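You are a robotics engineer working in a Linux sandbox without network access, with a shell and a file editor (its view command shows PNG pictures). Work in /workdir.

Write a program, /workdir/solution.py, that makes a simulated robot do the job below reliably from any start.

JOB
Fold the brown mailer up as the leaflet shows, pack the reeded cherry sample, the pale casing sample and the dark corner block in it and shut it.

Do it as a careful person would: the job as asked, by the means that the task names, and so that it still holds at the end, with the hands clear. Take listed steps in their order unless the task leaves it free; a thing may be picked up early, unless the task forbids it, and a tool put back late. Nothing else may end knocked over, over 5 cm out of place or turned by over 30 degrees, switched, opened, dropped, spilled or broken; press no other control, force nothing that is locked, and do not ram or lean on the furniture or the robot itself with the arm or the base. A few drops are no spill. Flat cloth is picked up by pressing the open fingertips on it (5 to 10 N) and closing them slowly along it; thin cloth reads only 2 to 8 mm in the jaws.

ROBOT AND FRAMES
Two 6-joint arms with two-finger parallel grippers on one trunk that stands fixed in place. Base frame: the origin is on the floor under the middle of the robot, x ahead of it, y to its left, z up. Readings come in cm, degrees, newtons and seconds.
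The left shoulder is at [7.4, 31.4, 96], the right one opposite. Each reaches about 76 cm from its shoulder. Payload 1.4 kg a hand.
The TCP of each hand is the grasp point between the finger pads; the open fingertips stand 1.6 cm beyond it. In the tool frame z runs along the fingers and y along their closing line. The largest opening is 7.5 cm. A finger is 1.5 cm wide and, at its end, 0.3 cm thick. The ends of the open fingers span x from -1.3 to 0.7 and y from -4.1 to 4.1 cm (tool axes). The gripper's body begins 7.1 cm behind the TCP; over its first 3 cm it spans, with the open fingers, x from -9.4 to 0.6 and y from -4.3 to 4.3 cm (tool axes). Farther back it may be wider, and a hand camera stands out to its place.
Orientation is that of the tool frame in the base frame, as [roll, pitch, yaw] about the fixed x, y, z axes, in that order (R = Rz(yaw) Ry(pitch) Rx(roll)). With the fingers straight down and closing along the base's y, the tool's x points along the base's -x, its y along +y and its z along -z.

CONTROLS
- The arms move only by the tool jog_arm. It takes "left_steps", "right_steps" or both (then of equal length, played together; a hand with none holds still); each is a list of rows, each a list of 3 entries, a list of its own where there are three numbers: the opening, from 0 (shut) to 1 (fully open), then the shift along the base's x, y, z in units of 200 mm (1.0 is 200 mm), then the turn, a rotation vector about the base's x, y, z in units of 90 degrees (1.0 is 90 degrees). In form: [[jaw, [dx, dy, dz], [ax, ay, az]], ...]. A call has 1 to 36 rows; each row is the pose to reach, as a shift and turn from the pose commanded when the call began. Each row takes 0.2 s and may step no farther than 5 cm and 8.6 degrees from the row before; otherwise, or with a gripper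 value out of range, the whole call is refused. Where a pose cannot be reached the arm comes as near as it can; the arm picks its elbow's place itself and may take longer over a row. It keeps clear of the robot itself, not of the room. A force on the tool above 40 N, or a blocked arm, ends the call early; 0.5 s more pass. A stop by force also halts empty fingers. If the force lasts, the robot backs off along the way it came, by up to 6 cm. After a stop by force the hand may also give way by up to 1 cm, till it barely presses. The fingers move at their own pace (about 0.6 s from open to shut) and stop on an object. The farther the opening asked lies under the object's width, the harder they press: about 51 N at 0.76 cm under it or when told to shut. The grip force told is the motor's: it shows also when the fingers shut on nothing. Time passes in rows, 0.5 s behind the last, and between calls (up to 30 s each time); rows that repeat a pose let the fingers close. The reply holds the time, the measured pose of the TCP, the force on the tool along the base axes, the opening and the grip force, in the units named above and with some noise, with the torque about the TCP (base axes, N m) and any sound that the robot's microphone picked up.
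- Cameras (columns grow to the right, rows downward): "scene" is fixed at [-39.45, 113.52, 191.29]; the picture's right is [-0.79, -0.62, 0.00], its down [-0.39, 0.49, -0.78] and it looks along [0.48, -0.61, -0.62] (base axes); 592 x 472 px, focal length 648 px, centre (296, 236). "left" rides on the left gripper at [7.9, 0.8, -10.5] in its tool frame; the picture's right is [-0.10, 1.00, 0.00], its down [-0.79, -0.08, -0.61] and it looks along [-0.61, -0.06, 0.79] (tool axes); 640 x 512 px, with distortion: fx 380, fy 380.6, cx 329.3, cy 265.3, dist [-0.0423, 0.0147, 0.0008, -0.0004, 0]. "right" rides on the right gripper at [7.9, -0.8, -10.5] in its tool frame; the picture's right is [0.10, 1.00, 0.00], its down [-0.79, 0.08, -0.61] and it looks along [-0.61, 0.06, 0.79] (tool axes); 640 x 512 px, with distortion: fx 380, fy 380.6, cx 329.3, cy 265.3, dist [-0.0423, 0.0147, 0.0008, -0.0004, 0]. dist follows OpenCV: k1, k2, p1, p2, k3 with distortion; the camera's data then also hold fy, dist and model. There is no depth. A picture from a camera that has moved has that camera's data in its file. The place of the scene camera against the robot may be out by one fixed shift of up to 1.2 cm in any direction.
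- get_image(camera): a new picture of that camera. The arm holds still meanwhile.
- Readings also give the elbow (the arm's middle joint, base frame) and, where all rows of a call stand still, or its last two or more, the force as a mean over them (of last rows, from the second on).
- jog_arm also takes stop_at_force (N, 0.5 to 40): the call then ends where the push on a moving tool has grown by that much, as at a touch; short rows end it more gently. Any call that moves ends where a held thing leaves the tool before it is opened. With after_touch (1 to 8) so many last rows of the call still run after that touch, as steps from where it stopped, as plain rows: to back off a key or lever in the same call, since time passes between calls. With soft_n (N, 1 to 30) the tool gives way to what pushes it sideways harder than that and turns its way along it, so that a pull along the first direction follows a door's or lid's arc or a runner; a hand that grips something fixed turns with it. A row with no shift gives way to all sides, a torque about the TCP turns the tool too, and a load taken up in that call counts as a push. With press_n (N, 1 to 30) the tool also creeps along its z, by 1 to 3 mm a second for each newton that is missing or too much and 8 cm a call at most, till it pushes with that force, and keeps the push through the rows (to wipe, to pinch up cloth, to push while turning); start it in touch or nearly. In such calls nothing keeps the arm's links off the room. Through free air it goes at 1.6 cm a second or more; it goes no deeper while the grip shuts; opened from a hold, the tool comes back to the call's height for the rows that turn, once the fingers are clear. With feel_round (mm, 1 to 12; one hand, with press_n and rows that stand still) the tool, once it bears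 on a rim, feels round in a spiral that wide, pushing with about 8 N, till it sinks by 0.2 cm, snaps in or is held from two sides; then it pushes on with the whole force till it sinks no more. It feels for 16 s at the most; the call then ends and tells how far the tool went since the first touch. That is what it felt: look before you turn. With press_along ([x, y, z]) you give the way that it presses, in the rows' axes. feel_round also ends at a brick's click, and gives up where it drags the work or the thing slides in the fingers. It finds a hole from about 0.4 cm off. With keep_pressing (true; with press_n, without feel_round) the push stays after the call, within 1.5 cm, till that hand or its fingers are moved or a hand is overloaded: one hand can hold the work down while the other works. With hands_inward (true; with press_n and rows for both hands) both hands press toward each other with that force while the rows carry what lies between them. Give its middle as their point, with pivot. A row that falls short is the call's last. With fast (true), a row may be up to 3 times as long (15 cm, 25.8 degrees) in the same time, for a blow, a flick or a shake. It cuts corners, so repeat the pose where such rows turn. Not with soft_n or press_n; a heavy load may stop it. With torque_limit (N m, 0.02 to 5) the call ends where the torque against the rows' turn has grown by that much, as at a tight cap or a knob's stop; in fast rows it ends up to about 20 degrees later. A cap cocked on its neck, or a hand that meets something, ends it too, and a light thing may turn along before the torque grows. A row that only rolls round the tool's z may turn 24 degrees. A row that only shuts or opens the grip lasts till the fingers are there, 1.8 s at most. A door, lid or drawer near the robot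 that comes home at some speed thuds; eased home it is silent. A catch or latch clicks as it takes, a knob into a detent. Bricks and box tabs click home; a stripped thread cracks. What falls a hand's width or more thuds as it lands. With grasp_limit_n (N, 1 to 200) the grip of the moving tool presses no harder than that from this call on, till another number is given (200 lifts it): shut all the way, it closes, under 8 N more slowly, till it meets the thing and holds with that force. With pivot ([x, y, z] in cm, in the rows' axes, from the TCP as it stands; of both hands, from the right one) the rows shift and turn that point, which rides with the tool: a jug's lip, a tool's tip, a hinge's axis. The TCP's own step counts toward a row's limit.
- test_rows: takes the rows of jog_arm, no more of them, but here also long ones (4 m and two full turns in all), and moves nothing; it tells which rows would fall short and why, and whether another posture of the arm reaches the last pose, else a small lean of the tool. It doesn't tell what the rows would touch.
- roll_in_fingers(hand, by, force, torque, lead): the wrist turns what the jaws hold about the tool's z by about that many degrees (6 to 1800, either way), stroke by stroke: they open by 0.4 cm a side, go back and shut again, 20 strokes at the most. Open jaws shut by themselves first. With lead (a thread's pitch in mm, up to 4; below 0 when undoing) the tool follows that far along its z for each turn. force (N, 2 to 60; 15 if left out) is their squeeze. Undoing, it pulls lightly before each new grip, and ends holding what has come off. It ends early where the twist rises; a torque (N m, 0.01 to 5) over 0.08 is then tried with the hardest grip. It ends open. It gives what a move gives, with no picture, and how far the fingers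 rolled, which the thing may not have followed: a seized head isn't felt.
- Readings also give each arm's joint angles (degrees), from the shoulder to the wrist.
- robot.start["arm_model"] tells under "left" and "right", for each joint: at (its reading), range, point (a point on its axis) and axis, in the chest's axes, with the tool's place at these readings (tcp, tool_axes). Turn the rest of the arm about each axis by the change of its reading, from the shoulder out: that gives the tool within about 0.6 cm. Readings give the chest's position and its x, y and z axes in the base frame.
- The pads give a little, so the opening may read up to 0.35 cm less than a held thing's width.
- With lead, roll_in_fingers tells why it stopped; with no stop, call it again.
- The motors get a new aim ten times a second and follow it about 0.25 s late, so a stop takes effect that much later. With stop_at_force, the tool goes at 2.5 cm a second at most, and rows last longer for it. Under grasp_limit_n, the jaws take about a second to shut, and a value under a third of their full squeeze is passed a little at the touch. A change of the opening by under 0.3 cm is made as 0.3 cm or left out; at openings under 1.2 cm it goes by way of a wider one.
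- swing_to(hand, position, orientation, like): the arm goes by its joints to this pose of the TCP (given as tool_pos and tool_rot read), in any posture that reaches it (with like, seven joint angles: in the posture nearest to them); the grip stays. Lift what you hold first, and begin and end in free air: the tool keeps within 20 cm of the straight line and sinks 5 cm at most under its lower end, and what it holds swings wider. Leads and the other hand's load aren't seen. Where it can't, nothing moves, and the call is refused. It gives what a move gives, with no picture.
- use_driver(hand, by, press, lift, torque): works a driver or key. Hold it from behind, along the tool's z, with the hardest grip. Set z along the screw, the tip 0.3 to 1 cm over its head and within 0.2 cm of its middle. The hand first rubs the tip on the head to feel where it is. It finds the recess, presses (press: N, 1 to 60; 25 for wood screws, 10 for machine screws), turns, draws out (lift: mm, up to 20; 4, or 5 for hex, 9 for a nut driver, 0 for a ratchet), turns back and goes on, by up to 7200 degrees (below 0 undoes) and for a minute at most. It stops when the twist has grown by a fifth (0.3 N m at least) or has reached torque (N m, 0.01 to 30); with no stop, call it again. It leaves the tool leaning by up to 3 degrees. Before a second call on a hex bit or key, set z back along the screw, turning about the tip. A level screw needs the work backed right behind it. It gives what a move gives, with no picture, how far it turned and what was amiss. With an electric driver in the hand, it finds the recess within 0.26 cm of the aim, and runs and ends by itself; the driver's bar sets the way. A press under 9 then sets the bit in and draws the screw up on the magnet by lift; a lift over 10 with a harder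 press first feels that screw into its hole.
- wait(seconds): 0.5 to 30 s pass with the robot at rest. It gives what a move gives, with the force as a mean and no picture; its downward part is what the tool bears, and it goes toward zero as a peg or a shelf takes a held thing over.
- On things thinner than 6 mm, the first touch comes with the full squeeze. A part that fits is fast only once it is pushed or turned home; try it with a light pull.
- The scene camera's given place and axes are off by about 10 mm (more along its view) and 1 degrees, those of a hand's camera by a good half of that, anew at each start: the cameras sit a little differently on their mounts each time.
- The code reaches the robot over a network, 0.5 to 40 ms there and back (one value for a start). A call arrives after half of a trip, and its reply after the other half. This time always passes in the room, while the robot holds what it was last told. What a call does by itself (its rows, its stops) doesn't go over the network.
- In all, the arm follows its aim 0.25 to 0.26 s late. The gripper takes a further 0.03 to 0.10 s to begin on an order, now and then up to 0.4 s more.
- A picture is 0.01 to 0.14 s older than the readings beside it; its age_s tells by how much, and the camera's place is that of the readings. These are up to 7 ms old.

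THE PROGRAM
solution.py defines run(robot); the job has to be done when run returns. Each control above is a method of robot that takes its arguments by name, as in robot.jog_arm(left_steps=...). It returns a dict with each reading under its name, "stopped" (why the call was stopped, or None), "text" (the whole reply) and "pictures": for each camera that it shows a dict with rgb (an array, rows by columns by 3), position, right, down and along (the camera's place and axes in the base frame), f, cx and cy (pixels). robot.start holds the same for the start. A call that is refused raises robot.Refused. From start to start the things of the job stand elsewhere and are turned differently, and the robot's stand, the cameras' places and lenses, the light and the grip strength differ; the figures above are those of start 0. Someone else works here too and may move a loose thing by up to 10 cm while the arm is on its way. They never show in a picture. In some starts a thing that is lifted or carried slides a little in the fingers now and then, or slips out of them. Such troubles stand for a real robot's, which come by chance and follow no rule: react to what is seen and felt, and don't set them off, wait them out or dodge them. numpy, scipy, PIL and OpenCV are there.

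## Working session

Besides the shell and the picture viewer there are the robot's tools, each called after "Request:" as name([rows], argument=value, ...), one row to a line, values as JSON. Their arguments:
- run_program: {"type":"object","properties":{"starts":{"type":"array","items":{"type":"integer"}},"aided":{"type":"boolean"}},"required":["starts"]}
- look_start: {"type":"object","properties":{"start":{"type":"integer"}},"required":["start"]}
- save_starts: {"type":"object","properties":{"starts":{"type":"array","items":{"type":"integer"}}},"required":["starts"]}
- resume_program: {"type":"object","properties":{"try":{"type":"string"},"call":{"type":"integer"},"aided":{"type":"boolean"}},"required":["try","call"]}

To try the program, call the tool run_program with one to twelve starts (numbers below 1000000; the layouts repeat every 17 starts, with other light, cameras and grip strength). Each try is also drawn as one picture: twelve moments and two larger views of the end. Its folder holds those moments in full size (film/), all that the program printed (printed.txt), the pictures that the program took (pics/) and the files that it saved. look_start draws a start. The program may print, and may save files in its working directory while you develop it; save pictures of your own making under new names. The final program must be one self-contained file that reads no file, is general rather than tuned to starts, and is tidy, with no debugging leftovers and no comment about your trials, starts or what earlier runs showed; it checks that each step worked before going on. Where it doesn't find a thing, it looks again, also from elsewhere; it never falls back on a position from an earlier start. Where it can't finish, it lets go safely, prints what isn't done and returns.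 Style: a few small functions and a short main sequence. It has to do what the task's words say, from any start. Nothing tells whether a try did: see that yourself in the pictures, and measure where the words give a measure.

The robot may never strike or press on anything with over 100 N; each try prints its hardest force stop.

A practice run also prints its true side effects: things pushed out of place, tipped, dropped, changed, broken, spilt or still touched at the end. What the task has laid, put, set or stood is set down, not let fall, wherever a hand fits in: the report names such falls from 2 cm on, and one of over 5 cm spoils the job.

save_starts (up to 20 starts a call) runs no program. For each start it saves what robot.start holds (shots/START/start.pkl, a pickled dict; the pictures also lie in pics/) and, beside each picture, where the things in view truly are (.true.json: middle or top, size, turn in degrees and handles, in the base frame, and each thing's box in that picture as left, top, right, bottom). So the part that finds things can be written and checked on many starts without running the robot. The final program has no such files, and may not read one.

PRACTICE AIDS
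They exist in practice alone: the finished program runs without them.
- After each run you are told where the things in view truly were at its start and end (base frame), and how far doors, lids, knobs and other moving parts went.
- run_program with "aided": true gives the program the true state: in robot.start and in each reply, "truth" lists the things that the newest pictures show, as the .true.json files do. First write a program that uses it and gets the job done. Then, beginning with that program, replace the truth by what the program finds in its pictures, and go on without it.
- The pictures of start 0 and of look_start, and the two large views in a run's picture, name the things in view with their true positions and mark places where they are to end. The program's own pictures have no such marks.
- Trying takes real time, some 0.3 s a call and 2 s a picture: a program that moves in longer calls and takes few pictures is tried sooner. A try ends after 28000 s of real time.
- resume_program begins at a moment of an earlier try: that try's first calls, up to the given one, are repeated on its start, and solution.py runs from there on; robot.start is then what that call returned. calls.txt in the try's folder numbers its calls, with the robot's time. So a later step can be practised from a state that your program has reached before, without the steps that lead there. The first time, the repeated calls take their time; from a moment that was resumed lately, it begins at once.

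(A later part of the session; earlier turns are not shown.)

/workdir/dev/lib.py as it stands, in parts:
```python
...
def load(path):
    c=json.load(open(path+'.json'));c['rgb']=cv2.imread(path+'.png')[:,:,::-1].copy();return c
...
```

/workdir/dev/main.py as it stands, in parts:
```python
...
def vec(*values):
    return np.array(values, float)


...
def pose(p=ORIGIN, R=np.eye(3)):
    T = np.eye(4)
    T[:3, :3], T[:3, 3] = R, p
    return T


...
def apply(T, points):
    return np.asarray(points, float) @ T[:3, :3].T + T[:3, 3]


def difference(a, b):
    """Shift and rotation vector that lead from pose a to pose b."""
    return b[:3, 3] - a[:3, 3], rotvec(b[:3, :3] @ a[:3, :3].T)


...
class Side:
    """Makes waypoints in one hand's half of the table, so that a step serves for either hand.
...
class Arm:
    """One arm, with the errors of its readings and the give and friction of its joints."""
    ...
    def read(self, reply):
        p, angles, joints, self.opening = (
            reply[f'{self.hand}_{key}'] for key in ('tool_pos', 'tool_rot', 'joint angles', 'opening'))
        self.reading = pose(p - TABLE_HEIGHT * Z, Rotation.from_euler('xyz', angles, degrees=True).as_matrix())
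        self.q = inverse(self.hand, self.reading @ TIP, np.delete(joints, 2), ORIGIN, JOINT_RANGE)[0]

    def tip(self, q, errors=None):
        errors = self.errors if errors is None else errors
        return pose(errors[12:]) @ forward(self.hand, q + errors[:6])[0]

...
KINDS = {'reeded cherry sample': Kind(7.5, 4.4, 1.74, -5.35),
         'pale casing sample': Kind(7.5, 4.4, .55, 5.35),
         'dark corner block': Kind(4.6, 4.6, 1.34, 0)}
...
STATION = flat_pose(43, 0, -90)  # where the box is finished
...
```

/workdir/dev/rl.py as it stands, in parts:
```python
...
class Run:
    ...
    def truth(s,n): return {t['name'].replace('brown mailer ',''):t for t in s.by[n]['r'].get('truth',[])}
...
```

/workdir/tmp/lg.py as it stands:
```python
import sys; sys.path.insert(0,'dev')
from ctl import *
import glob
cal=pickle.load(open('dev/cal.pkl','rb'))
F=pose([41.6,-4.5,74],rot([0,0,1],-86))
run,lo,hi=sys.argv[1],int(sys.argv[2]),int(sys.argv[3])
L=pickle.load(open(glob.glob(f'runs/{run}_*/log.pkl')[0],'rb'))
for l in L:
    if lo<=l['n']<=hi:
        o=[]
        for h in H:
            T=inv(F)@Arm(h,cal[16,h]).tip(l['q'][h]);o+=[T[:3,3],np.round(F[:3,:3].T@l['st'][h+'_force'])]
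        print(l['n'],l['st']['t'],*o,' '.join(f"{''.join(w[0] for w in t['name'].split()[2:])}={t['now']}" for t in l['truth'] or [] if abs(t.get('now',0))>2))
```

View /workdir/runs/105_start3/film.png

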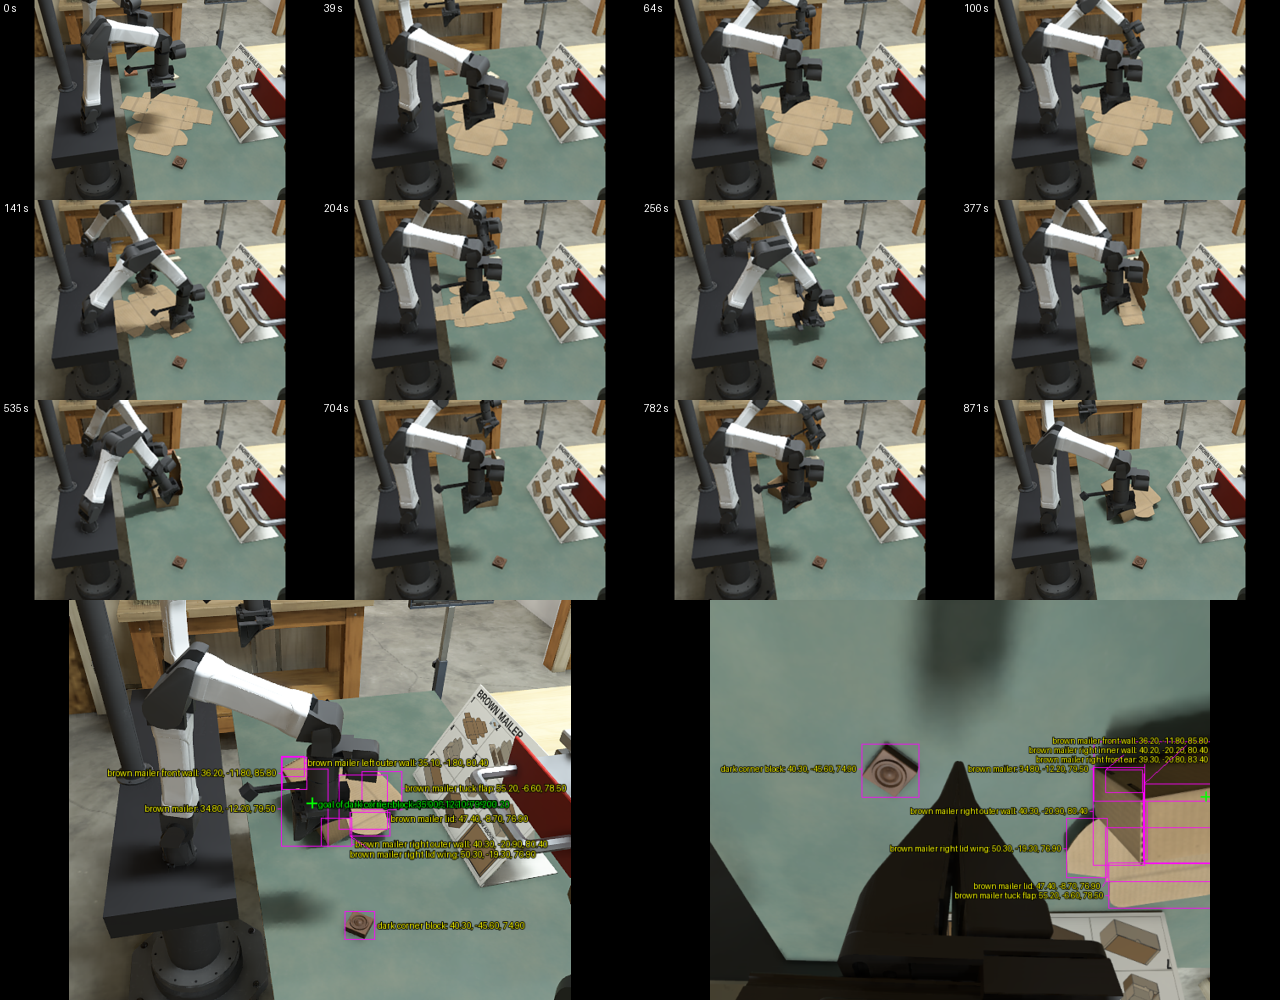

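```bash
cd /workdir && python dev/lg.py 105:3 370 506 | cut -c1-260 | head -70
```

```text
374 HEARD click, click
374 done lock_inner_wall True [2.04, 0.87]
377 STEP fold_left_side real 1125
379 l 71 43.4,-0.1 -88.4 | 42.8,-0.3,74.1 -90 t0 l=-2/- | lwt=85
388 pick_up reeded cherry sample ('left', 25)
399 done place_in_box True [4.98, 0.0]
401 l 67 43.6,-0.1 -89.2 | 43.1,-0.2,74.1 -90 t0 l=-3/- | lwt=85
402 done lies_in_box True [0.0, 0.0]
412 pick_up pale casing sample ('left', 25)
413 STOPPED stopped in row 6 (left hand): the held thing left the tool; the commanded pose is now the measured one
414 done place_in_box False [2.97, 0.0]
417 l 77 43.7,-0. -89.2 | 43.1,-0.2,74.1 -90 t0 l=-2/- | lwt=85
418 done lies_in_box False [0.0, 0.0]
431 pick_up pale casing sample ('left', 25)
431 parking_place pale casing sample Sample(place=([57, 35]), heading=(5.599339336520571))
445 pick_up pale casing sample ('left', 25)
459 STOPPED stopped in row 2 (left hand): the arm was blocked (hand on something outside); the commanded pose is now the measured one
459   trouble in move stopped in row 2 (left hand): the arm was blocked (hand on something outside); the commanded pose is now the measured one
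459   trouble in place_in_box stopped in row 2 (left hand): the arm was blocked (hand on something outside); the commanded pose is now the measured one
460 let_go left
461 let_go right
480 pick_up pale casing sample None
506 Traceback (most recent call last):
  drv.py", line 65, in drive
  main.py", line 1429, in pack_samples
  main.py", line 698, in repeated
  main.py", line 1405, in pack
  main.py", line 834, in find_sample
main.Trouble: the pale casing sample was not found
```

```bash
cd /workdir && python dev/lg.py 105:16 449 578 | cut -c1-260 | head -70; cat dev/tl.py
```

```text
449 STEP pack_samples real 1282
451 l 63/62 43.5,-0.3 -87.9 | 45.9,-0.2,74.1 -88 t0 l=-3/- | rwt=86
455 done take_lid True [0.2, 0.0]
457 r 60/61 43.6,-0.1 -88.1 | 45.8,-0.3,74.1 -88 t0 l=0/- | 
468 r 61/62/48/62/62/47 43.5,-0.2 -88.3 | 45.4,-0.2,74.1 -88 t0 l=-0/- | 
468 scan right wing 90
472 r 59/59 43.1,0. -90.1 | 45.2,-0.1,74.1 -90 t0 l=-2/- | rwt=86
475 done take_lid True [5.17, 0.2]
477 l 49/49 43.6,0.2 -89.5 | 45.3,0.0,74.1 -90 t0 l=2/- | rwt=86
488 l 58/57/38/58/44/39 43.3,0.2 -88.5 | 45.3,0.0,74.1 -90 t0 l=1/- | rwt=86
488 scan left wing 88
491 STEP fold_wings real 1423
493 l 53/31/52/52/53/32/53/55 43.1,-0.2 -89.5 | 45.2,0.0,74.1 -90 t0 l=0/- | rwt=86
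498 r 59/30/59/60/60/31/60/60 43.1,-0. -89.7 | 45.1,0.0,74.1 -90 t0 l=-0/- t=3/- | 
511 r 60/27/61/60/60/27/60/60 43.6,0.4 -87.8 | 45.6,0.4,74.1 -88 t0 l=-0/- t=57/57 | 
511 done crease_tuck True [0.0, 0.0]
514 l 39/13/22/36/45/40/22/47 43.9,0.3 -86.8 | 45.6,0.4,74.1 -88 t0 l=1/- | rwt=86
546 r 76/58/31/35 43.1,0.1 -88.1 | 45.2,0.1,74.1 -88 t0 l=83/- | rwt=86
548 l 74/57/57/27 42.8,0.1 -87.9 | 45.2,0.1,74.1 -88 t0 l=84/- | rwt=86
561 r 77/57/30/34 42.9,0.2 -87.5 | 45.1,0.2,74.1 -88 t0 l=83/- | rwt=86
563 l 72/57/56/27 42.8,0.2 -87.2 | 45.1,0.2,74.1 -88 t0 l=84/- | rwt=86
578 r 76/58/30/36 42.8,0.6 -86.7 | 45.0,0.6,74.1 -87 t0 l=84/83 | rwt=86
578   trouble in shut_lid the lid does not stay shut
578 Traceback (most recent call last):
  drv.py", line 65, in drive
  main.py", line 1611, in close_box
  drv.py", line 42, in g
  main.py", line 704, in repeated
main.Trouble: the lid does not stay shut
"""tl.py RUN:START hand lo hi : per call tip in side frame, miss, force and true crease angles"""
from rl import *
R=Run(sys.argv[1]);h=sys.argv[2];start=pickle.load(open('/workdir/shots/16/start.pkl','rb'));a=Arm(h,start);S=Side(h,STATION)
keys=sys.argv[5].split(',') if len(sys.argv)>5 else None
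for e in R.log:
    r=e['r']
    if int(sys.argv[3])<=e['n']<=int(sys.argv[4]) and h+'_tool_pos' in r:
        G,pt,push,a.errors=e['goal'][h];a.read(r);T=a.tip(a.q);d=difference(G@pose(pt),T@pose(pt));t=R.truth(e['n']);b=t.get('brown mailer');F=S.frame[:3,:3]
        A={''.join(w[0] for w in k.split()):v['now'] for k,v in sorted(t.items()) if 'now' in v}
        print(e['n'],e['name'][:4] if e['name']!='jog_arm' else len(e['kw'].get(h+'_steps',[])),S.local(apply(T,pt)),'e',d[0]@F,'F',np.round(r[h+'_force']@F).astype(int),'o%.1f'%r[h+'_opening'],(f"{S.local(b['centre'])[:2]} {b['yaw']:.0f} t{b['tilt']}" if b else ''),' '.join(f'{k}={v:.0f}' for k,v in A.items() if (k in keys if keys else abs(v)>2)),(r.get('stopped') or '')[:30],r.get('heard') or '')
```

```bash
cd /workdir && cat src/b_eye.py
```

```text
# ---------------------------------------------------------------- the mailer's shape

def both_halves(half):
    return half + [(-x, y) for x, y in half[::-1]]


# Each panel of the flat blank: the panel it hangs on, the way it points, and its outline, which
# begins on its crease. x runs along the box, y from the front wall toward the lid.
PANELS = {
    'base': (None, Y, both_halves([(9.83, -5.65), (9.83, 5.65)])),
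    'front': ('base', -Y, both_halves([(9.5, -5.65), (9.5, -11.95), (1.05, -11.95), (.7, -11.15), (0, -10.9)])),
    'back': ('base', Y, both_halves([(9.5, 5.65), (9.5, 11.97)])),
    'lid': ('back', Y, both_halves([(8.7, 11.97), (8.7, 22.93)])),
    'tuck': ('lid', Y, both_halves([(8.2, 22.93), (8.2, 26.5), (7.93, 27.5), (7.2, 28.23), (6.2, 28.5)])),
}
EAR = [(9.5, 5.9), (14.35, 5.9), (14.75, 6.4), (14.75, 10.1), (12.3, 11.6), (9.5, 11.75)]
SIDE_PANELS = {
    'front ear': ('front', [(x, -y) for x, y in EAR]),
    'back ear': ('back', EAR),
    'wing': ('lid', [(8.7, 12.1), (9.5, 12.4), (11, 13.1), (12.1, 14), (13, 15.1), (14.15, 17), (14.15, 20.4),
                     (8.7, 22.15)]),
    'outer': ('base', [(9.83, -5.78), (16.12, -5.78), (16.12, 5.78), (9.83, 5.78)]),
    'top': ('outer', [(16.12, -5.35), (16.82, -5.35), (16.82, 5.35), (16.12, 5.35)]),
    'inner': ('top', [(16.82, -5.35), (23, -5.05), (23, -4), (23.25, -3.9), (23.25, -2), (23, -1.9), (23, 1.9),
                      (23.25, 2), (23.25, 3.9), (23, 4), (23, 5.05), (16.82, 5.35)]),
}
PANELS.update({
    f'{hand} {name}': (parent if parent in PANELS else f'{hand} {parent}', -SIGN[hand] * X,
                       [(-SIGN[hand] * x, y) for x, y in corners])
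    for hand in HANDS for name, (parent, corners) in SIDE_PANELS.items()})
BOARD = .3
CORNERS = [np.c_[corners, np.full(len(corners), BOARD / 2)] for _, _, corners in PANELS.values()]


def rim_points(spacing=.5):
    """Points round all panels: their panel's number, their place and their edge's direction."""
    points = []
    for number, corners in enumerate(CORNERS):
        for a, b in zip(corners, np.roll(corners, -1, 0)):
            count = int(norm(b - a) / spacing)
            points += [(number, a + (b - a) * (k + .5) / count, unit(b - a)) for k in range(count)]
    return map(np.array, zip(*points))


RIM_PANEL, RIM_PLACE, RIM_ALONG = rim_points()


class Mailer(namedtuple('Mailer', 'T folds root', defaults=({}, 'base'))):
    """The mailer: the pose of the blank's frame, its creases' angles and the panel that lies flat."""

    def folded(self, folds, **changes):
        return self._replace(folds={**self.folds, **folds}, **changes)

    def frames(self):
        frames = {None: np.eye(4)}
        for (name, (parent, way, _)), corners in zip(PANELS.items(), CORNERS):
            angle = self.folds.get(name)
            frames[name] = frames[parent] @ hinged(corners[0], np.cross(way, Z), angle) if angle else frames[parent]
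        return self.T @ inv(frames[self.root]) @ np.array([frames[name] for name in PANELS])

    def rim(self, chosen, points=RIM_PLACE, weight=1):
        frames = self.frames()[RIM_PANEL[chosen]]
        return np.einsum('nij,nj->ni', frames[:, :3, :3], points[chosen]) + weight * frames[:, :3, 3]


# ---------------------------------------------------------------- the samples

Kind = namedtuple('Kind', 'length width hue slot')  # slot: its place along the box
KINDS = {'reeded cherry sample': Kind(7.5, 4.4, 1.74, -5.35),
         'pale casing sample': Kind(7.5, 4.4, .55, 5.35),
         'dark corner block': Kind(4.6, 4.6, 1.34, 0)}
THICKNESS = 1.8
Sample = namedtuple('Sample', 'place heading')


def grid(step, z):
    """Points over the part of the table that is within reach, as an image."""
    return np.stack(np.broadcast_arrays(np.arange(15, 78, step), np.arange(-72, 72, step)[:, None], z), -1)


# ---------------------------------------------------------------- pictures

def camera_pose(data):
    return pose(data['position'] - TABLE_HEIGHT * Z, np.column_stack([data['right'], data['down'], data['along']]))


class Picture:
    """A picture with its camera's pose. `light` is the brightness against the table's. `hue` is 0 on the
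    green table and about 1 on card; `warmth` is the same, but fades in the shade and is nan on the dark hands."""

    def __init__(self, data, T):
        self.T = T
        self.focal, self.centre = vec(data['f'], data.get('fy', data['f'])), vec(data['cx'], data['cy'])
        self.distortion = np.array(data.get('dist', np.zeros(5)), float)
        rgb = cv2.GaussianBlur(data['rgb'].astype(np.float32), (0, 0), .8)
        coarse = cv2.blur(rgb, (7, 7))[::4, ::4].reshape(-1, 3)
        coarse = coarse[coarse.sum(1) > 150]
        hue = coarse[:, 0] / coarse[:, 1]
        red, green, _ = (rgb / np.median(coarse[hue < 1.06 * np.percentile(hue, 4)], 0)).transpose(2, 0, 1)
        self.hue, self.light = 7 * (red - green) / (red + green + .02), (red + green) / 2
        warmth = 7 * (red - green) / (red + green + .5)
        self.warmth = np.where((self.light > .3) | (warmth > .75), warmth, np.nan)

    @property
    def eye(self):
        return self.T[:3, 3]

    def pixels(self, points, T=None):
        p = apply(inv(self.T if T is None else T), points)
        x, y = np.moveaxis(np.clip(p[..., :2] / np.maximum(p[..., 2:], 1), -2.5, 2.5), -1, 0)
        k1, k2, p1, p2, k3 = self.distortion
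        r = x * x + y * y
        scale = 1 + r * (k1 + r * (k2 + r * k3))
        bent = x * scale + 2 * p1 * x * y + p2 * (r + 2 * x * x), y * scale + p1 * (r + 2 * y * y) + 2 * p2 * x * y
        return np.stack(bent, -1) * self.focal + self.centre

    def at(self, image, points):
        """The image's values where it shows the points; nan outside of it."""
        return map_coordinates(image, np.moveaxis(self.pixels(points), -1, 0)[::-1], order=1, cval=np.nan)

    def silhouette(self, mailer):
        """The rim points on the mailer's silhouette: numbers, places and directions outward."""
        def spot(places):
            return np.clip(self.pixels(places).round() + 600, 0, 1799).astype(np.int32)

        canvas = np.zeros((1800, 1800), np.uint8)
        for frame, corners in zip(mailer.frames(), CORNERS):
            outline = np.linspace(corners, np.roll(corners, -1, 0), 4, False, axis=1).reshape(-1, 3)
            cv2.fillPoly(canvas, [spot(apply(frame, outline))], 1)
        numbers = np.arange(len(RIM_PANEL))
        points = mailer.rim(numbers)
        across = unit(np.cross(mailer.rim(numbers, RIM_ALONG, 0), points - self.eye))
        ahead, behind = (canvas[tuple(spot(points + s * across).T[::-1])].astype(int) for s in (.5, -.5))
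        keep = ahead != behind
        return numbers[keep], points[keep], (across * (behind - ahead)[:, None])[keep]

    def edges(self, mailer, reach):
        """Where card gives way to table near the silhouette: the rim points' numbers, the planes
        (point, normal) in which they are seen, and how many could have been seen."""
        numbers, points, outward = self.silhouette(mailer)
        offsets = np.arange(-reach - .4, reach + .41, .05)
        warmth = self.at(self.warmth, points[:, None] + offsets[:, None] * outward[:, None])
        fall = -gaussian_filter1d(np.minimum(warmth, 1.2), 2, order=1, truncate=3)[:, 8:-8]
        best = np.argmax(np.nan_to_num(fall) * np.exp(-.5 * (offsets[8:-8] / reach) ** 2), 1)
        each = np.arange(len(points))
        found = (fall[each, best] > .06) & (warmth[each, best + 14] < .5)
        thickness = BOARD / 2 * abs((mailer.frames()[RIM_PANEL[numbers], :3, 2] * outward).sum(1))
        seen = points + (offsets[best + 8] - thickness)[:, None] * outward
        return numbers[found], seen[found], outward[found], np.isfinite(fall[:, fall.shape[1] // 2]).sum()

    def search(self, mailer, shift, turn, step):
        """The mailer moved over the table, within these bounds, to where it fits best."""
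        _, points, outward = self.silhouette(mailer)
        ray = points - self.eye
        outward = unit(outward - ray * outward[:, 2:] / ray[:, 2:]) * step * .8
        pairs = np.stack([points - outward, points + outward])[:, ::len(points) // 110 + 1]
        card = np.clip(2 * self.warmth - 1, -1, 1)
        grid = np.arange(-shift, shift + .01, step)
        shifts, best = vec(*itertools.product(grid, grid, [0])), []
        for angle in np.arange(-turn, turn + .01, 3 * step):
            T = hinged(mailer.T[:3, 3], Z, angle)
            inside, outside = np.nan_to_num(self.at(card, apply(T, pairs)[:, None] + shifts[:, None]))
            score = (inside - outside).sum(1)
            best.append((score.max(), pose(shifts[score.argmax()]) @ T))
        return mailer._replace(T=max(best, key=lambda entry: entry[0])[1] @ mailer.T)

    def fit(self, mailer, creases=(), free=(0, 1, 5), reaches=(2, 1, .5, .3)):
        """Fits the pose and the given creases to the edges; also gives the share that fits."""
        def changed(v):
            motion = np.zeros(6)
            motion[list(free)] = v[:len(free)]
            folds = {name: mailer.folds.get(name, 0) + 10 * by for name, by in zip(creases, v[len(free):])}
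            return mailer.folded(folds, T=mailer.T @ twist(motion * [1, 1, 1, 4, 4, 4]))

        def misses(v):
            return np.r_[((changed(v).rim(numbers) - seen) * outward).sum(1), .15 * reach * v]

        v = np.zeros(len(free) + len(creases))
        for reach in reaches:
            numbers, seen, outward, visible = self.edges(changed(v), reach)
            v = least_squares(misses, v, loss='cauchy', f_scale=reach / 4, xtol=1e-3, ftol=1e-4).x
        return changed(v), (abs(misses(v)[:len(numbers)]) < .2).sum() / max(visible, 40)

    def scan(self, mailer, crease):
        """The fold of a flap at which its edges fall best on edges in the picture."""
        flat, bent = (mailer.folded({crease: angle}).rim(slice(None)) for angle in (0, 50))
        moving = np.flatnonzero(norm(bent - flat, axis=1) > .8)
        angles, scores = np.arange(-70, 121, 2), []
        for trial in (mailer.folded({crease: angle}) for angle in angles):
            points = trial.rim(moving)
            rays = unit(points - self.eye)
            across = unit(np.cross(trial.rim(moving, RIM_ALONG, 0), rays))
            light, hue = (self.at(image, points + vec(-.3, 0, .3)[:, None, None] * across)
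                          for image in (self.light, self.hue))
            contrast = np.minimum(np.ptp(np.log(light + .05), 0) + .4 * np.ptp(hue, 0), .6) * (hue.max(0) > .7)
            facing = abs((trial.frames()[RIM_PANEL[moving], :3, 2] * rays).sum(1))
            scores.append(np.nansum(contrast * np.clip(facing * 3, .5, 1)))
        return angles[gaussian_filter1d(scores, 1).argmax()]

    def fingertip(self, guess):
        """The pixel of the dark finger's end near the guess, or None."""
        left, top = guess.round().astype(int) - (36, 28)
        light = self.light[top:top + 66, left:left + 72]
        dark = (light < (np.percentile(light[-8:], 12) + np.percentile(light[:12], 30)) / 2).astype(np.uint8)
        _, labels = cv2.connectedComponents(cv2.morphologyEx(dark, cv2.MORPH_OPEN, np.ones((3, 3))))
        finger = labels == np.bincount(labels[-1], labels[-1] > 0).argmax()
        row = finger.any(1).argmax()
        if not 4 <= row < 54 or not 10 <= (column := int(np.flatnonzero(finger[row + 2]).mean())) < 61:
            return None
        patch = light[row - 3:row + 8, column - 10:column + 11]
        ground, tip = np.median(patch[0]), np.median(patch[7:, 9:12])
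        cover = np.clip((ground - patch) / max(ground - tip, .3), 0, 1)
        cover[cover < .12] = 0
        if cover[0].sum() > 1.5 or not 4 < cover[7].sum() < 17:
            return None
        return vec(left + column - 10 + cover[3:7].sum(0) @ np.arange(21) / cover[3:7].sum(),
                   top + row + 3.5 - cover[:7, 8:13].mean(1).sum())

    def bare(self, points):
        return (abs(self.at(self.warmth, points)) < .2) & (self.at(self.light, points) > .4)

    def blobs(self, mask, z):
        """The mask's patches of about a sample's size, on the plane z: their points and those round them."""
        points = grid(.15, z)
        image = (self.at(mask.astype(np.float32), points) > .5).astype(np.uint8)
        image = cv2.morphologyEx(cv2.medianBlur(image, 5), cv2.MORPH_OPEN, np.ones((7, 7)))
        count, labels, stats, _ = cv2.connectedComponentsWithStats(image)
        for blob in (labels == k for k in range(1, count) if 600 < stats[k, 4] < 3200):
            yield points[blob], points[cv2.dilate(blob.astype(np.uint8), np.ones((13, 13))) > blob]

    def samples(self):
        """The samples that lie in full view on the table, each with its misfit."""
        _, labels = cv2.connectedComponents(cv2.erode((self.light < .3).astype(np.uint8), np.ones((5, 5))))
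        clear = cv2.dilate((np.isin(labels, labels[-1]) & (labels > 0)).astype(np.uint8), np.ones((11, 11))) == 0
        bright = (self.light > 1.4) & (self.hue < .75)
        for mask, lowest, doubt in ((self.hue > .3) | bright, 0, 0), (self.hue > 1.15, .3, .3), (bright, 1.2, .4):
            for inside, ring in self.blobs(mask & clear, (lowest + THICKNESS) / 2):
                hue, table = np.median(self.at(self.hue, inside)), self.bare(ring).mean()
                place, sides, angle = cv2.minAreaRect(inside[:, :2].astype(np.float32))
                slant = (place - self.eye[:2]) / self.eye[2] * (THICKNESS - lowest)
                sides = sides - abs(slant @ rot(Z, angle)[:2, :2])
                for name, kind in KINDS.items():
                    misfit = (doubt + norm(np.sort(sides) - (kind.width, kind.length))
                              + 3 * max(0, abs(hue - kind.hue) - .2) + 4 * max(0, .45 - table))
                    if misfit < 1.5:
                        yield misfit, name, Sample(vec(*place), angle + 90 * sides.argmax())
```

```bash
cd /workdir && cat > dev/held.py <<'EOF'
"""held.py RUN:START hand lo hi name : per call sample place relative to the fingertips (tool frame of the estimate) and in the side frame"""
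from rl import *
R=Run(sys.argv[1]);h=sys.argv[2];start=pickle.load(open('/workdir/shots/16/start.pkl','rb'));a=Arm(h,start);S=Side(h,STATION)
name=[k for k in KINDS if sys.argv[5] in k][0]
for e in R.log:
    r=e['r']
    if int(sys.argv[3])<=e['n']<=int(sys.argv[4]) and h+'_tool_pos' in r:
        G,pt,push,a.errors=e['goal'][h];a.read(r);T=a.tip(a.q);t=R.truth(e['n']);s=t.get(name);b=t.get('brown mailer')
        d=difference(G@pose(pt),T@pose(pt))[0]
        print(e['n'],e['name'][:4] if e['name']!='jog_arm' else len(e['kw'].get(h+'_steps',[])),'tip',apply(T,[.54,0,0]),'e',d,'F',np.round(r[h+'_force']).astype(int),'o%.1f'%r[h+'_opening'],(f"S {vec(*s['centre'])-[0,0,74]} y{s['yaw']:.0f} t{s.get('tilt')}" if s else ''),(f"B {b['centre'][:2]} t{b['tilt']}" if b else ''),(r.get('stopped') or '')[:40],r.get('heard') or '')
EOF
python dev/held.py 105:3 left 403 462 pale
```

```text
403 7 tip [52.6 34.1 13.6] e [-0.5  0.2 -0.3] F [-10   0  -2] o7.5 S [57.  33.5  0.9] y-85 t0 B [43.1, -0.2] t0  
405 2 tip [53.1 33.9  9.2] e [0.1 0.3 0.2] F [7 1 0] o7.5 S [57.  33.5  0.9] y-85 t0 B [43.1, -0.2] t0  
406 2 tip [52.8 33.6  8.9] e [-0.3  0.  -0.1] F [0 0 0] o7.5 S [57.  33.5  0.9] y-85 t0 B [43.1, -0.2] t0  
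408 3 tip [56.6 33.8  3.3] e [-0.4  0.  -0.2] F [-7  0  1] o7.5 S [57.  33.5  0.9] y-85 t0 B [43.1, -0.2] t0  
409 2 tip [56.8 33.7  3.4] e [-0.1 -0.  -0.1] F [-4  1  0] o7.5 S [57.  33.5  0.9] y-85 t0 B [43.1, -0.2] t0  
410 4 tip [57.  33.8  0.6] e [0.1 0.  0.2] F [1 1 1] o7.5 S [57.  33.5  0.9] y-85 t0 B [43.1, -0.2] t0  
411 8 tip [56.8 33.7 -0. ] e [-0.1 -0.   0.1] F [-2  0  4] o4.3 S [57.  33.4  0.9] y-86 t0 B [43.1, -0.2] t0  
412 2 tip [56.6 33.7  3. ] e [-0.3 -0.  -0.5] F [-2  1 -2] o4.3 S [56.8 33.3  3.8] y-86 t1 B [43.1, -0.2] t0  
413 12 tip [45.7 26.5  3.6] e [ 4.3  7.6 -6.4] F [-1 -1  0] o3.0 S [49.  29.   0.9] y-95 t0 B [43.1, -0.2] t0 stopped in row 6 (left hand): the held t 
414 7 tip [41.5 18.7 10. ] e [ 0.1 -0.1  0. ] F [-2  1 -1] o3.0 S [49.  29.   0.9] y-95 t0 B [43.1, -0.2] t0  
415 5 tip [39.   8.9 16.9] e [-0.   0.1 -0.1] F [0 0 0] o0.0 S [49.  29.   0.9] y-95 t0 B [43.1, -0.2] t0  
416 swin tip [38.9  8.8 16.9] e [-0.1  0.  -0.1] F [-1  0  0] o0.0 S [49.  29.   0.9] y-95 t0 B [43.1, -0.2] t0  
418 13 tip [27.5 37.8 23. ] e [ 0.  -0.2 -0. ] F [ 0 -1 -1] o0.0 S [49.  29.   0.9] y-95 t0 B [43.1, -0.2] t0  
419 7 tip [52.5 33.3 13.6] e [-0.2 -0.1 -0.3] F [-11   1  -2] o7.5 S [49.  29.   0.9] y-95 t0 B [43.1, -0.2] t0  
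421 9 tip [69.   1.7 15.2] e [ 0.2 -0.3  1.6] F [ 6 -3  0] o7.5 S [49.  29.   0.9] y-95 t0 B [43.1, -0.2] t0  
423 12 tip [26.1 14.3 23. ] e [-0.4  0.3  0. ] F [ 3 -2  1] o0.0 S [49.  29.   0.9] y-95 t0 B [35.2, 0.8] t0  
425 12 tip [44.4 29.1  8.9] e [-0.5 -0.1 -0.2] F [-3  0  1] o7.5 S [49.  29.   0.9] y-95 t0 B [35.2, 0.8] t0  
426 2 tip [44.9 29.3  8.9] e [-0.   0.1 -0.1] F [-4 -1 -1] o7.5 S [49.  29.   0.9] y-95 t0 B [35.2, 0.8] t0  
428 3 tip [49.3 29.6  3.4] e [ 0.   0.1 -0.1] F [-5 -1  1] o7.5 S [49.  29.   0.9] y-95 t0 B [35.2, 0.8] t0  
429 4 tip [49.3 29.4  0.4] e [ 0.1 -0.  -0. ] F [1 0 2] o7.5 S [49.  29.   0.9] y-95 t0 B [35.2, 0.8] t0  
430 8 tip [49.2 29.5 -0.1] e [-0. -0.  0.] F [0 0 5] o4.3 S [49.  29.1  0.9] y-95 t0 B [35.2, 0.8] t0  
431 2 tip [49.4 29.6  3.3] e [ 0.1  0.1 -0.2] F [-1  0 -3] o4.3 S [49.1 29.   4.2] y-95 t0 B [35.2, 0.8] t0  
432 4 tip [56.6 34.9  3.1] e [-0.  -0.1 -0.4] F [-8  0  0] o4.3 S [56.3 34.3  4. ] y-85 t1 B [35.2, 0.8] t0  
433 2 tip [56.9 35.   3.6] e [0.3 0.  0.1] F [ 1 -1 -2] o4.3 S [56.6 34.4  4.5] y-85 t0 B [35.2, 0.8] t0  
434 2 tip [56.6 35.   3.6] e [-0.   0.1  0.1] F [ 3 -1  0] o4.3 S [56.4 34.4  4.4] y-85 t0 B [35.2, 0.8] t0  
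435 6 tip [56.3 34.7  0. ] e [-0.3 -0.2  0. ] F [-8  0  5] o4.3 S [56.1 34.3  1. ] y-85 t1 B [35.2, 0.8] t0  
436 7 tip [56.6 35.1  8. ] e [-0.   0.1  0. ] F [ 4  0 -2] o6.5 S [56.2 34.4  0.9] y-85 t0 B [35.2, 0.8] t0  
437 3 tip [52.2 34.4 13.8] e [-0.3 -0.2 -0.1] F [-8 -1 -3] o7.5 S [56.2 34.4  0.9] y-85 t0 B [35.2, 0.8] t0  
439 3 tip [52.1 34.2  9. ] e [ 0.  -0.2 -0.1] F [4 1 0] o7.5 S [56.2 34.4  0.9] y-85 t0 B [35.2, 0.8] t0  
441 3 tip [55.9 34.8  3.4] e [-0.5  0.1 -0.1] F [-7  0  0] o7.5 S [56.2 34.4  0.9] y-85 t0 B [35.2, 0.8] t0  
442 2 tip [56.4 34.7  3.4] e [ 0.1 -0.1 -0.1] F [-6  1  1] o7.5 S [56.2 34.4  0.9] y-85 t0 B [35.2, 0.8] t0  
443 4 tip [56.4 34.8  0.4] e [0.1 0.1 0. ] F [1 1 1] o7.5 S [56.2 34.4  0.9] y-85 t0 B [35.2, 0.8] t0  
444 8 tip [56.3 34.7 -0. ] e [ 0.  -0.1  0.1] F [-2  1  6] o4.3 S [56.2 34.4  0.9] y-85 t0 B [35.2, 0.8] t0  
445 2 tip [56.1 34.7  3.2] e [-0.2 -0.  -0.3] F [-1  0 -3] o4.3 S [56.  34.3  4. ] y-85 t1 B [35.2, 0.8] t0  
446 12 tip [41.7 19.1  9.7] e [ 0.2  0.1 -0.3] F [ 0  2 -2] o4.3 S [41.5 18.8 10.7] y-90 t0 B [35.2, 0.8] t0  
447 11 tip [44.2 -3.7  8.2] e [0.4 0.2 0.2] F [ 2 -2  2] o4.3 S [43.9 -3.8  8.9] y-89 t1 B [36.7, -13.5] t0  
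448 2 tip [43.8 -3.9  7.6] e [-0.  -0.  -0.4] F [-4  5 -1] o4.3 S [43.4 -4.   8.3] y-89 t0 B [36.3, -13.8] t0  
449 2 tip [43.9 -3.9  8. ] e [ 0.1 -0.1  0. ] F [-1  3 -1] o4.3 S [43.5 -4.1  8.7] y-89 t0 B [36.3, -14.0] t0  
450 6 tip [44.1 -4.2  5. ] e [ 0.3 -0.4  2. ] F [ 0 -1  9] o4.3 S [43.6 -4.5  5.8] y-90 t1 B [36.2, -14.2] t0  
451 2 tip [44.  -4.4  4.9] e [ 0.2 -0.6  1.9] F [-2  4 11] o4.3 S [43.7 -4.6  5.8] y-90 t1 B [36.2, -14.2] t0  
452 2 tip [44.2 -4.4  4.9] e [ 0.4 -0.5  1.9] F [ 0 -1 17] o4.3 S [43.8 -4.7  5.8] y-90 t2 B [36.2, -14.2] t0  
453 2 tip [44.1 -4.5  4.3] e [ 0.3 -0.7  1.3] F [-5  6 16] o4.3 S [43.8 -4.7  5.3] y-90 t2 B [36.3, -14.4] t0  
454 2 tip [44.2 -4.5  4.3] e [ 0.4 -0.7  1.3] F [-2  2 20] o4.3 S [43.9 -4.8  5.3] y-90 t2 B [36.3, -14.4] t0  
455 6 tip [44.1 -4.8  3.8] e [ 0.4 -1.   3.5] F [-3  4 30] o4.3 S [43.9 -5.2  5.1] y-91 t3 B [36.3, -14.5] t2  
456 8 tip [46.1 -8.2  5.6] e [ 2.2 -2.5  4.5] F [ 0  3 23] o5.0 S [43.9 -5.6  0.9] y-89 t0 B [36.3, -14.5] t4  
457 2 tip [46.2 -8.2  5.5] e [ 2.3 -2.5  4.4] F [-4  7 28] o5.0 S [43.9 -5.6  0.9] y-89 t0 B [36.3, -14.5] t4  
458 2 tip [45.8 -7.9  4.7] e [ 2.  -2.2  3.6] F [-2  5 29] o5.0 S [43.9 -5.6  0.9] y-89 t0 B [36.3, -14.5] t4  
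459 2 tip [45.8 -8.6  6. ] e [ 2.  -2.9  4.9] F [0 2 6] o5.0 S [43.9 -5.6  0.9] y-89 t0 B [36.2, -14.6] t1 stopped in row 2 (left hand): the arm wa 
460 27 tip [26.9 38.7 21.2] e [-0.6  0.7 -1.8] F [-3 -1 -2] o0.0 S [43.9 -5.6  0.9] y-89 t0 B [33.5, -14.4] t0  
461 0 tip [26.9 38.7 21.2] e [-0.6  0.7 -1.8] F [-3 -1 -2] o0.0 S [43.9 -5.6  0.9] y-89 t0 B [33.5, -14.4] t0  
462 7 tip [51.3 35.4 12.4] e [-0.8  1.  -1.5] F [-10   0  -2] o7.5 S [43.9 -5.6  0.9] y-89 t0 B [33.5, -14.4] t0  
```

```bash
cd /workdir && python dev/rl.py 3 0.7 105:3 420 422 424 && cp tmp/m.png tmp/m1.png; python dev/held.py 105:16 left 398 420 pale; python dev/rl.py 3 0.7 105:16 393-440 && cp tmp/m.png tmp/m2.png
```

```text
3
398 2 tip [54.8 34.8  9.3] e [0.5 0.1 0.3] F [5 1 1] o7.5 S [59.6 34.7  0.9] y-85 t0 B [45.5, -0.2] t0  
399 2 tip [54.  34.7  8.6] e [-0.3  0.  -0.4] F [6 1 0] o7.5 S [59.6 34.7  0.9] y-85 t0 B [45.5, -0.2] t0  
400 2 tip [54.  34.6  8.8] e [-0.3  0.  -0.3] F [ 1  1 -2] o7.5 S [59.6 34.7  0.9] y-85 t0 B [45.5, -0.2] t0  
401 2 tip [54.1 34.6  8.9] e [-0.1 -0.  -0.1] F [-1  0 -2] o7.5 S [59.6 34.7  0.9] y-85 t0 B [45.5, -0.2] t0  
403 3 tip [58.6 35.1  3.7] e [0.1 0.1 0.2] F [-8 -2  1] o7.5 S [59.6 34.7  0.9] y-85 t0 B [45.5, -0.2] t0  
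404 2 tip [58.6 35.   3.5] e [0.1 0.  0. ] F [-5  0 -1] o7.5 S [59.6 34.7  0.9] y-85 t0 B [45.5, -0.2] t0  
405 4 tip [58.5 34.9  0.5] e [-0.  -0.1  0.1] F [0 0 1] o7.5 S [59.6 34.7  0.9] y-85 t0 B [45.5, -0.2] t0  
406 8 tip [58.2 35.  -0.2] e [-0.3  0.  -0.1] F [2 0 6] o4.3 S [59.6 34.5  0.9] y-85 t0 B [45.5, -0.2] t0  
407 2 tip [58.2 35.   2.9] e [-0.3  0.  -0.6] F [ 0  0 -4] o4.3 S [59.5 34.5  3.7] y-85 t0 B [45.5, -0.2] t0  
408 13 tip [40.6 18.7  9.8] e [-0.1  0.1 -0.2] F [ 0  1 -3] o4.3 S [42.  18.5 10.7] y-89 t1 B [45.5, -0.2] t0  
409 11 tip [43.4 -3.9  8. ] e [-0.   0.2  0. ] F [ 1 -1  1] o4.3 S [44.5 -4.   8.7] y-89 t1 B [45.5, -0.2] t0  
410 6 tip [43.2 -4.   2.8] e [-0.2  0.1 -0.2] F [ 2 -2  1] o4.3 S [44.5 -4.1  3.5] y-89 t1 B [45.5, -0.2] t0  
411 2 tip [43.3 -3.8  2.7] e [-0.   0.3 -0.3] F [-5  6 -1] o4.3 S [44.5 -4.1  3.3] y-89 t1 B [45.5, -0.2] t0  
412 2 tip [43.3 -4.   2.9] e [-0.1  0.1 -0.1] F [-3  4 -1] o4.3 S [44.5 -4.1  3.5] y-89 t1 B [45.6, -0.2] t0  
413 2 tip [43.3 -4.   3. ] e [-0.   0.1  0. ] F [ 2 -2 -2] o4.3 S [44.5 -4.1  3.5] y-89 t1 B [45.6, -0.2] t0  
414 6 tip [42.9 -3.9  0.5] e [-0.5  0.2  0.2] F [-1  2  4] o4.3 S [44.1 -3.9  1.2] y-89 t1 B [45.6, -0.2] t0  
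415 8 tip [43.5 -5.9  1.3] e [0.1 0.  0.2] F [ 5 -5 -2] o5.0 S [44.2 -5.8  1.2] y-94 t0 B [45.6, -0.4] t0  
416 2 tip [43.5 -5.9  1.2] e [0.1 0.1 0.1] F [ 0 -2  3] o5.0 S [44.2 -5.8  1.2] y-94 t0 B [45.6, -0.4] t0  
417 14 tip [38.9 13.3 15.1] e [ 0.  -0.3  0.1] F [ 5 -4  1] o5.0 S [44.2 -5.8  1.2] y-93 t0 B [45.7, -0.4] t0  
418 3 tip [38.5  8.7 16.6] e [ 0.1  0.2 -0.3] F [-6  3 -2] o0.0 S [44.2 -5.8  1.2] y-93 t0 B [45.7, -0.4] t0  
420 13 tip [27.6 38.  23. ] e [ 0.1 -0.   0. ] F [ 0 -1 -1] o0.0 S [44.2 -5.8  1.2] y-93 t0 B [45.7, -0.4] t0  
7
```

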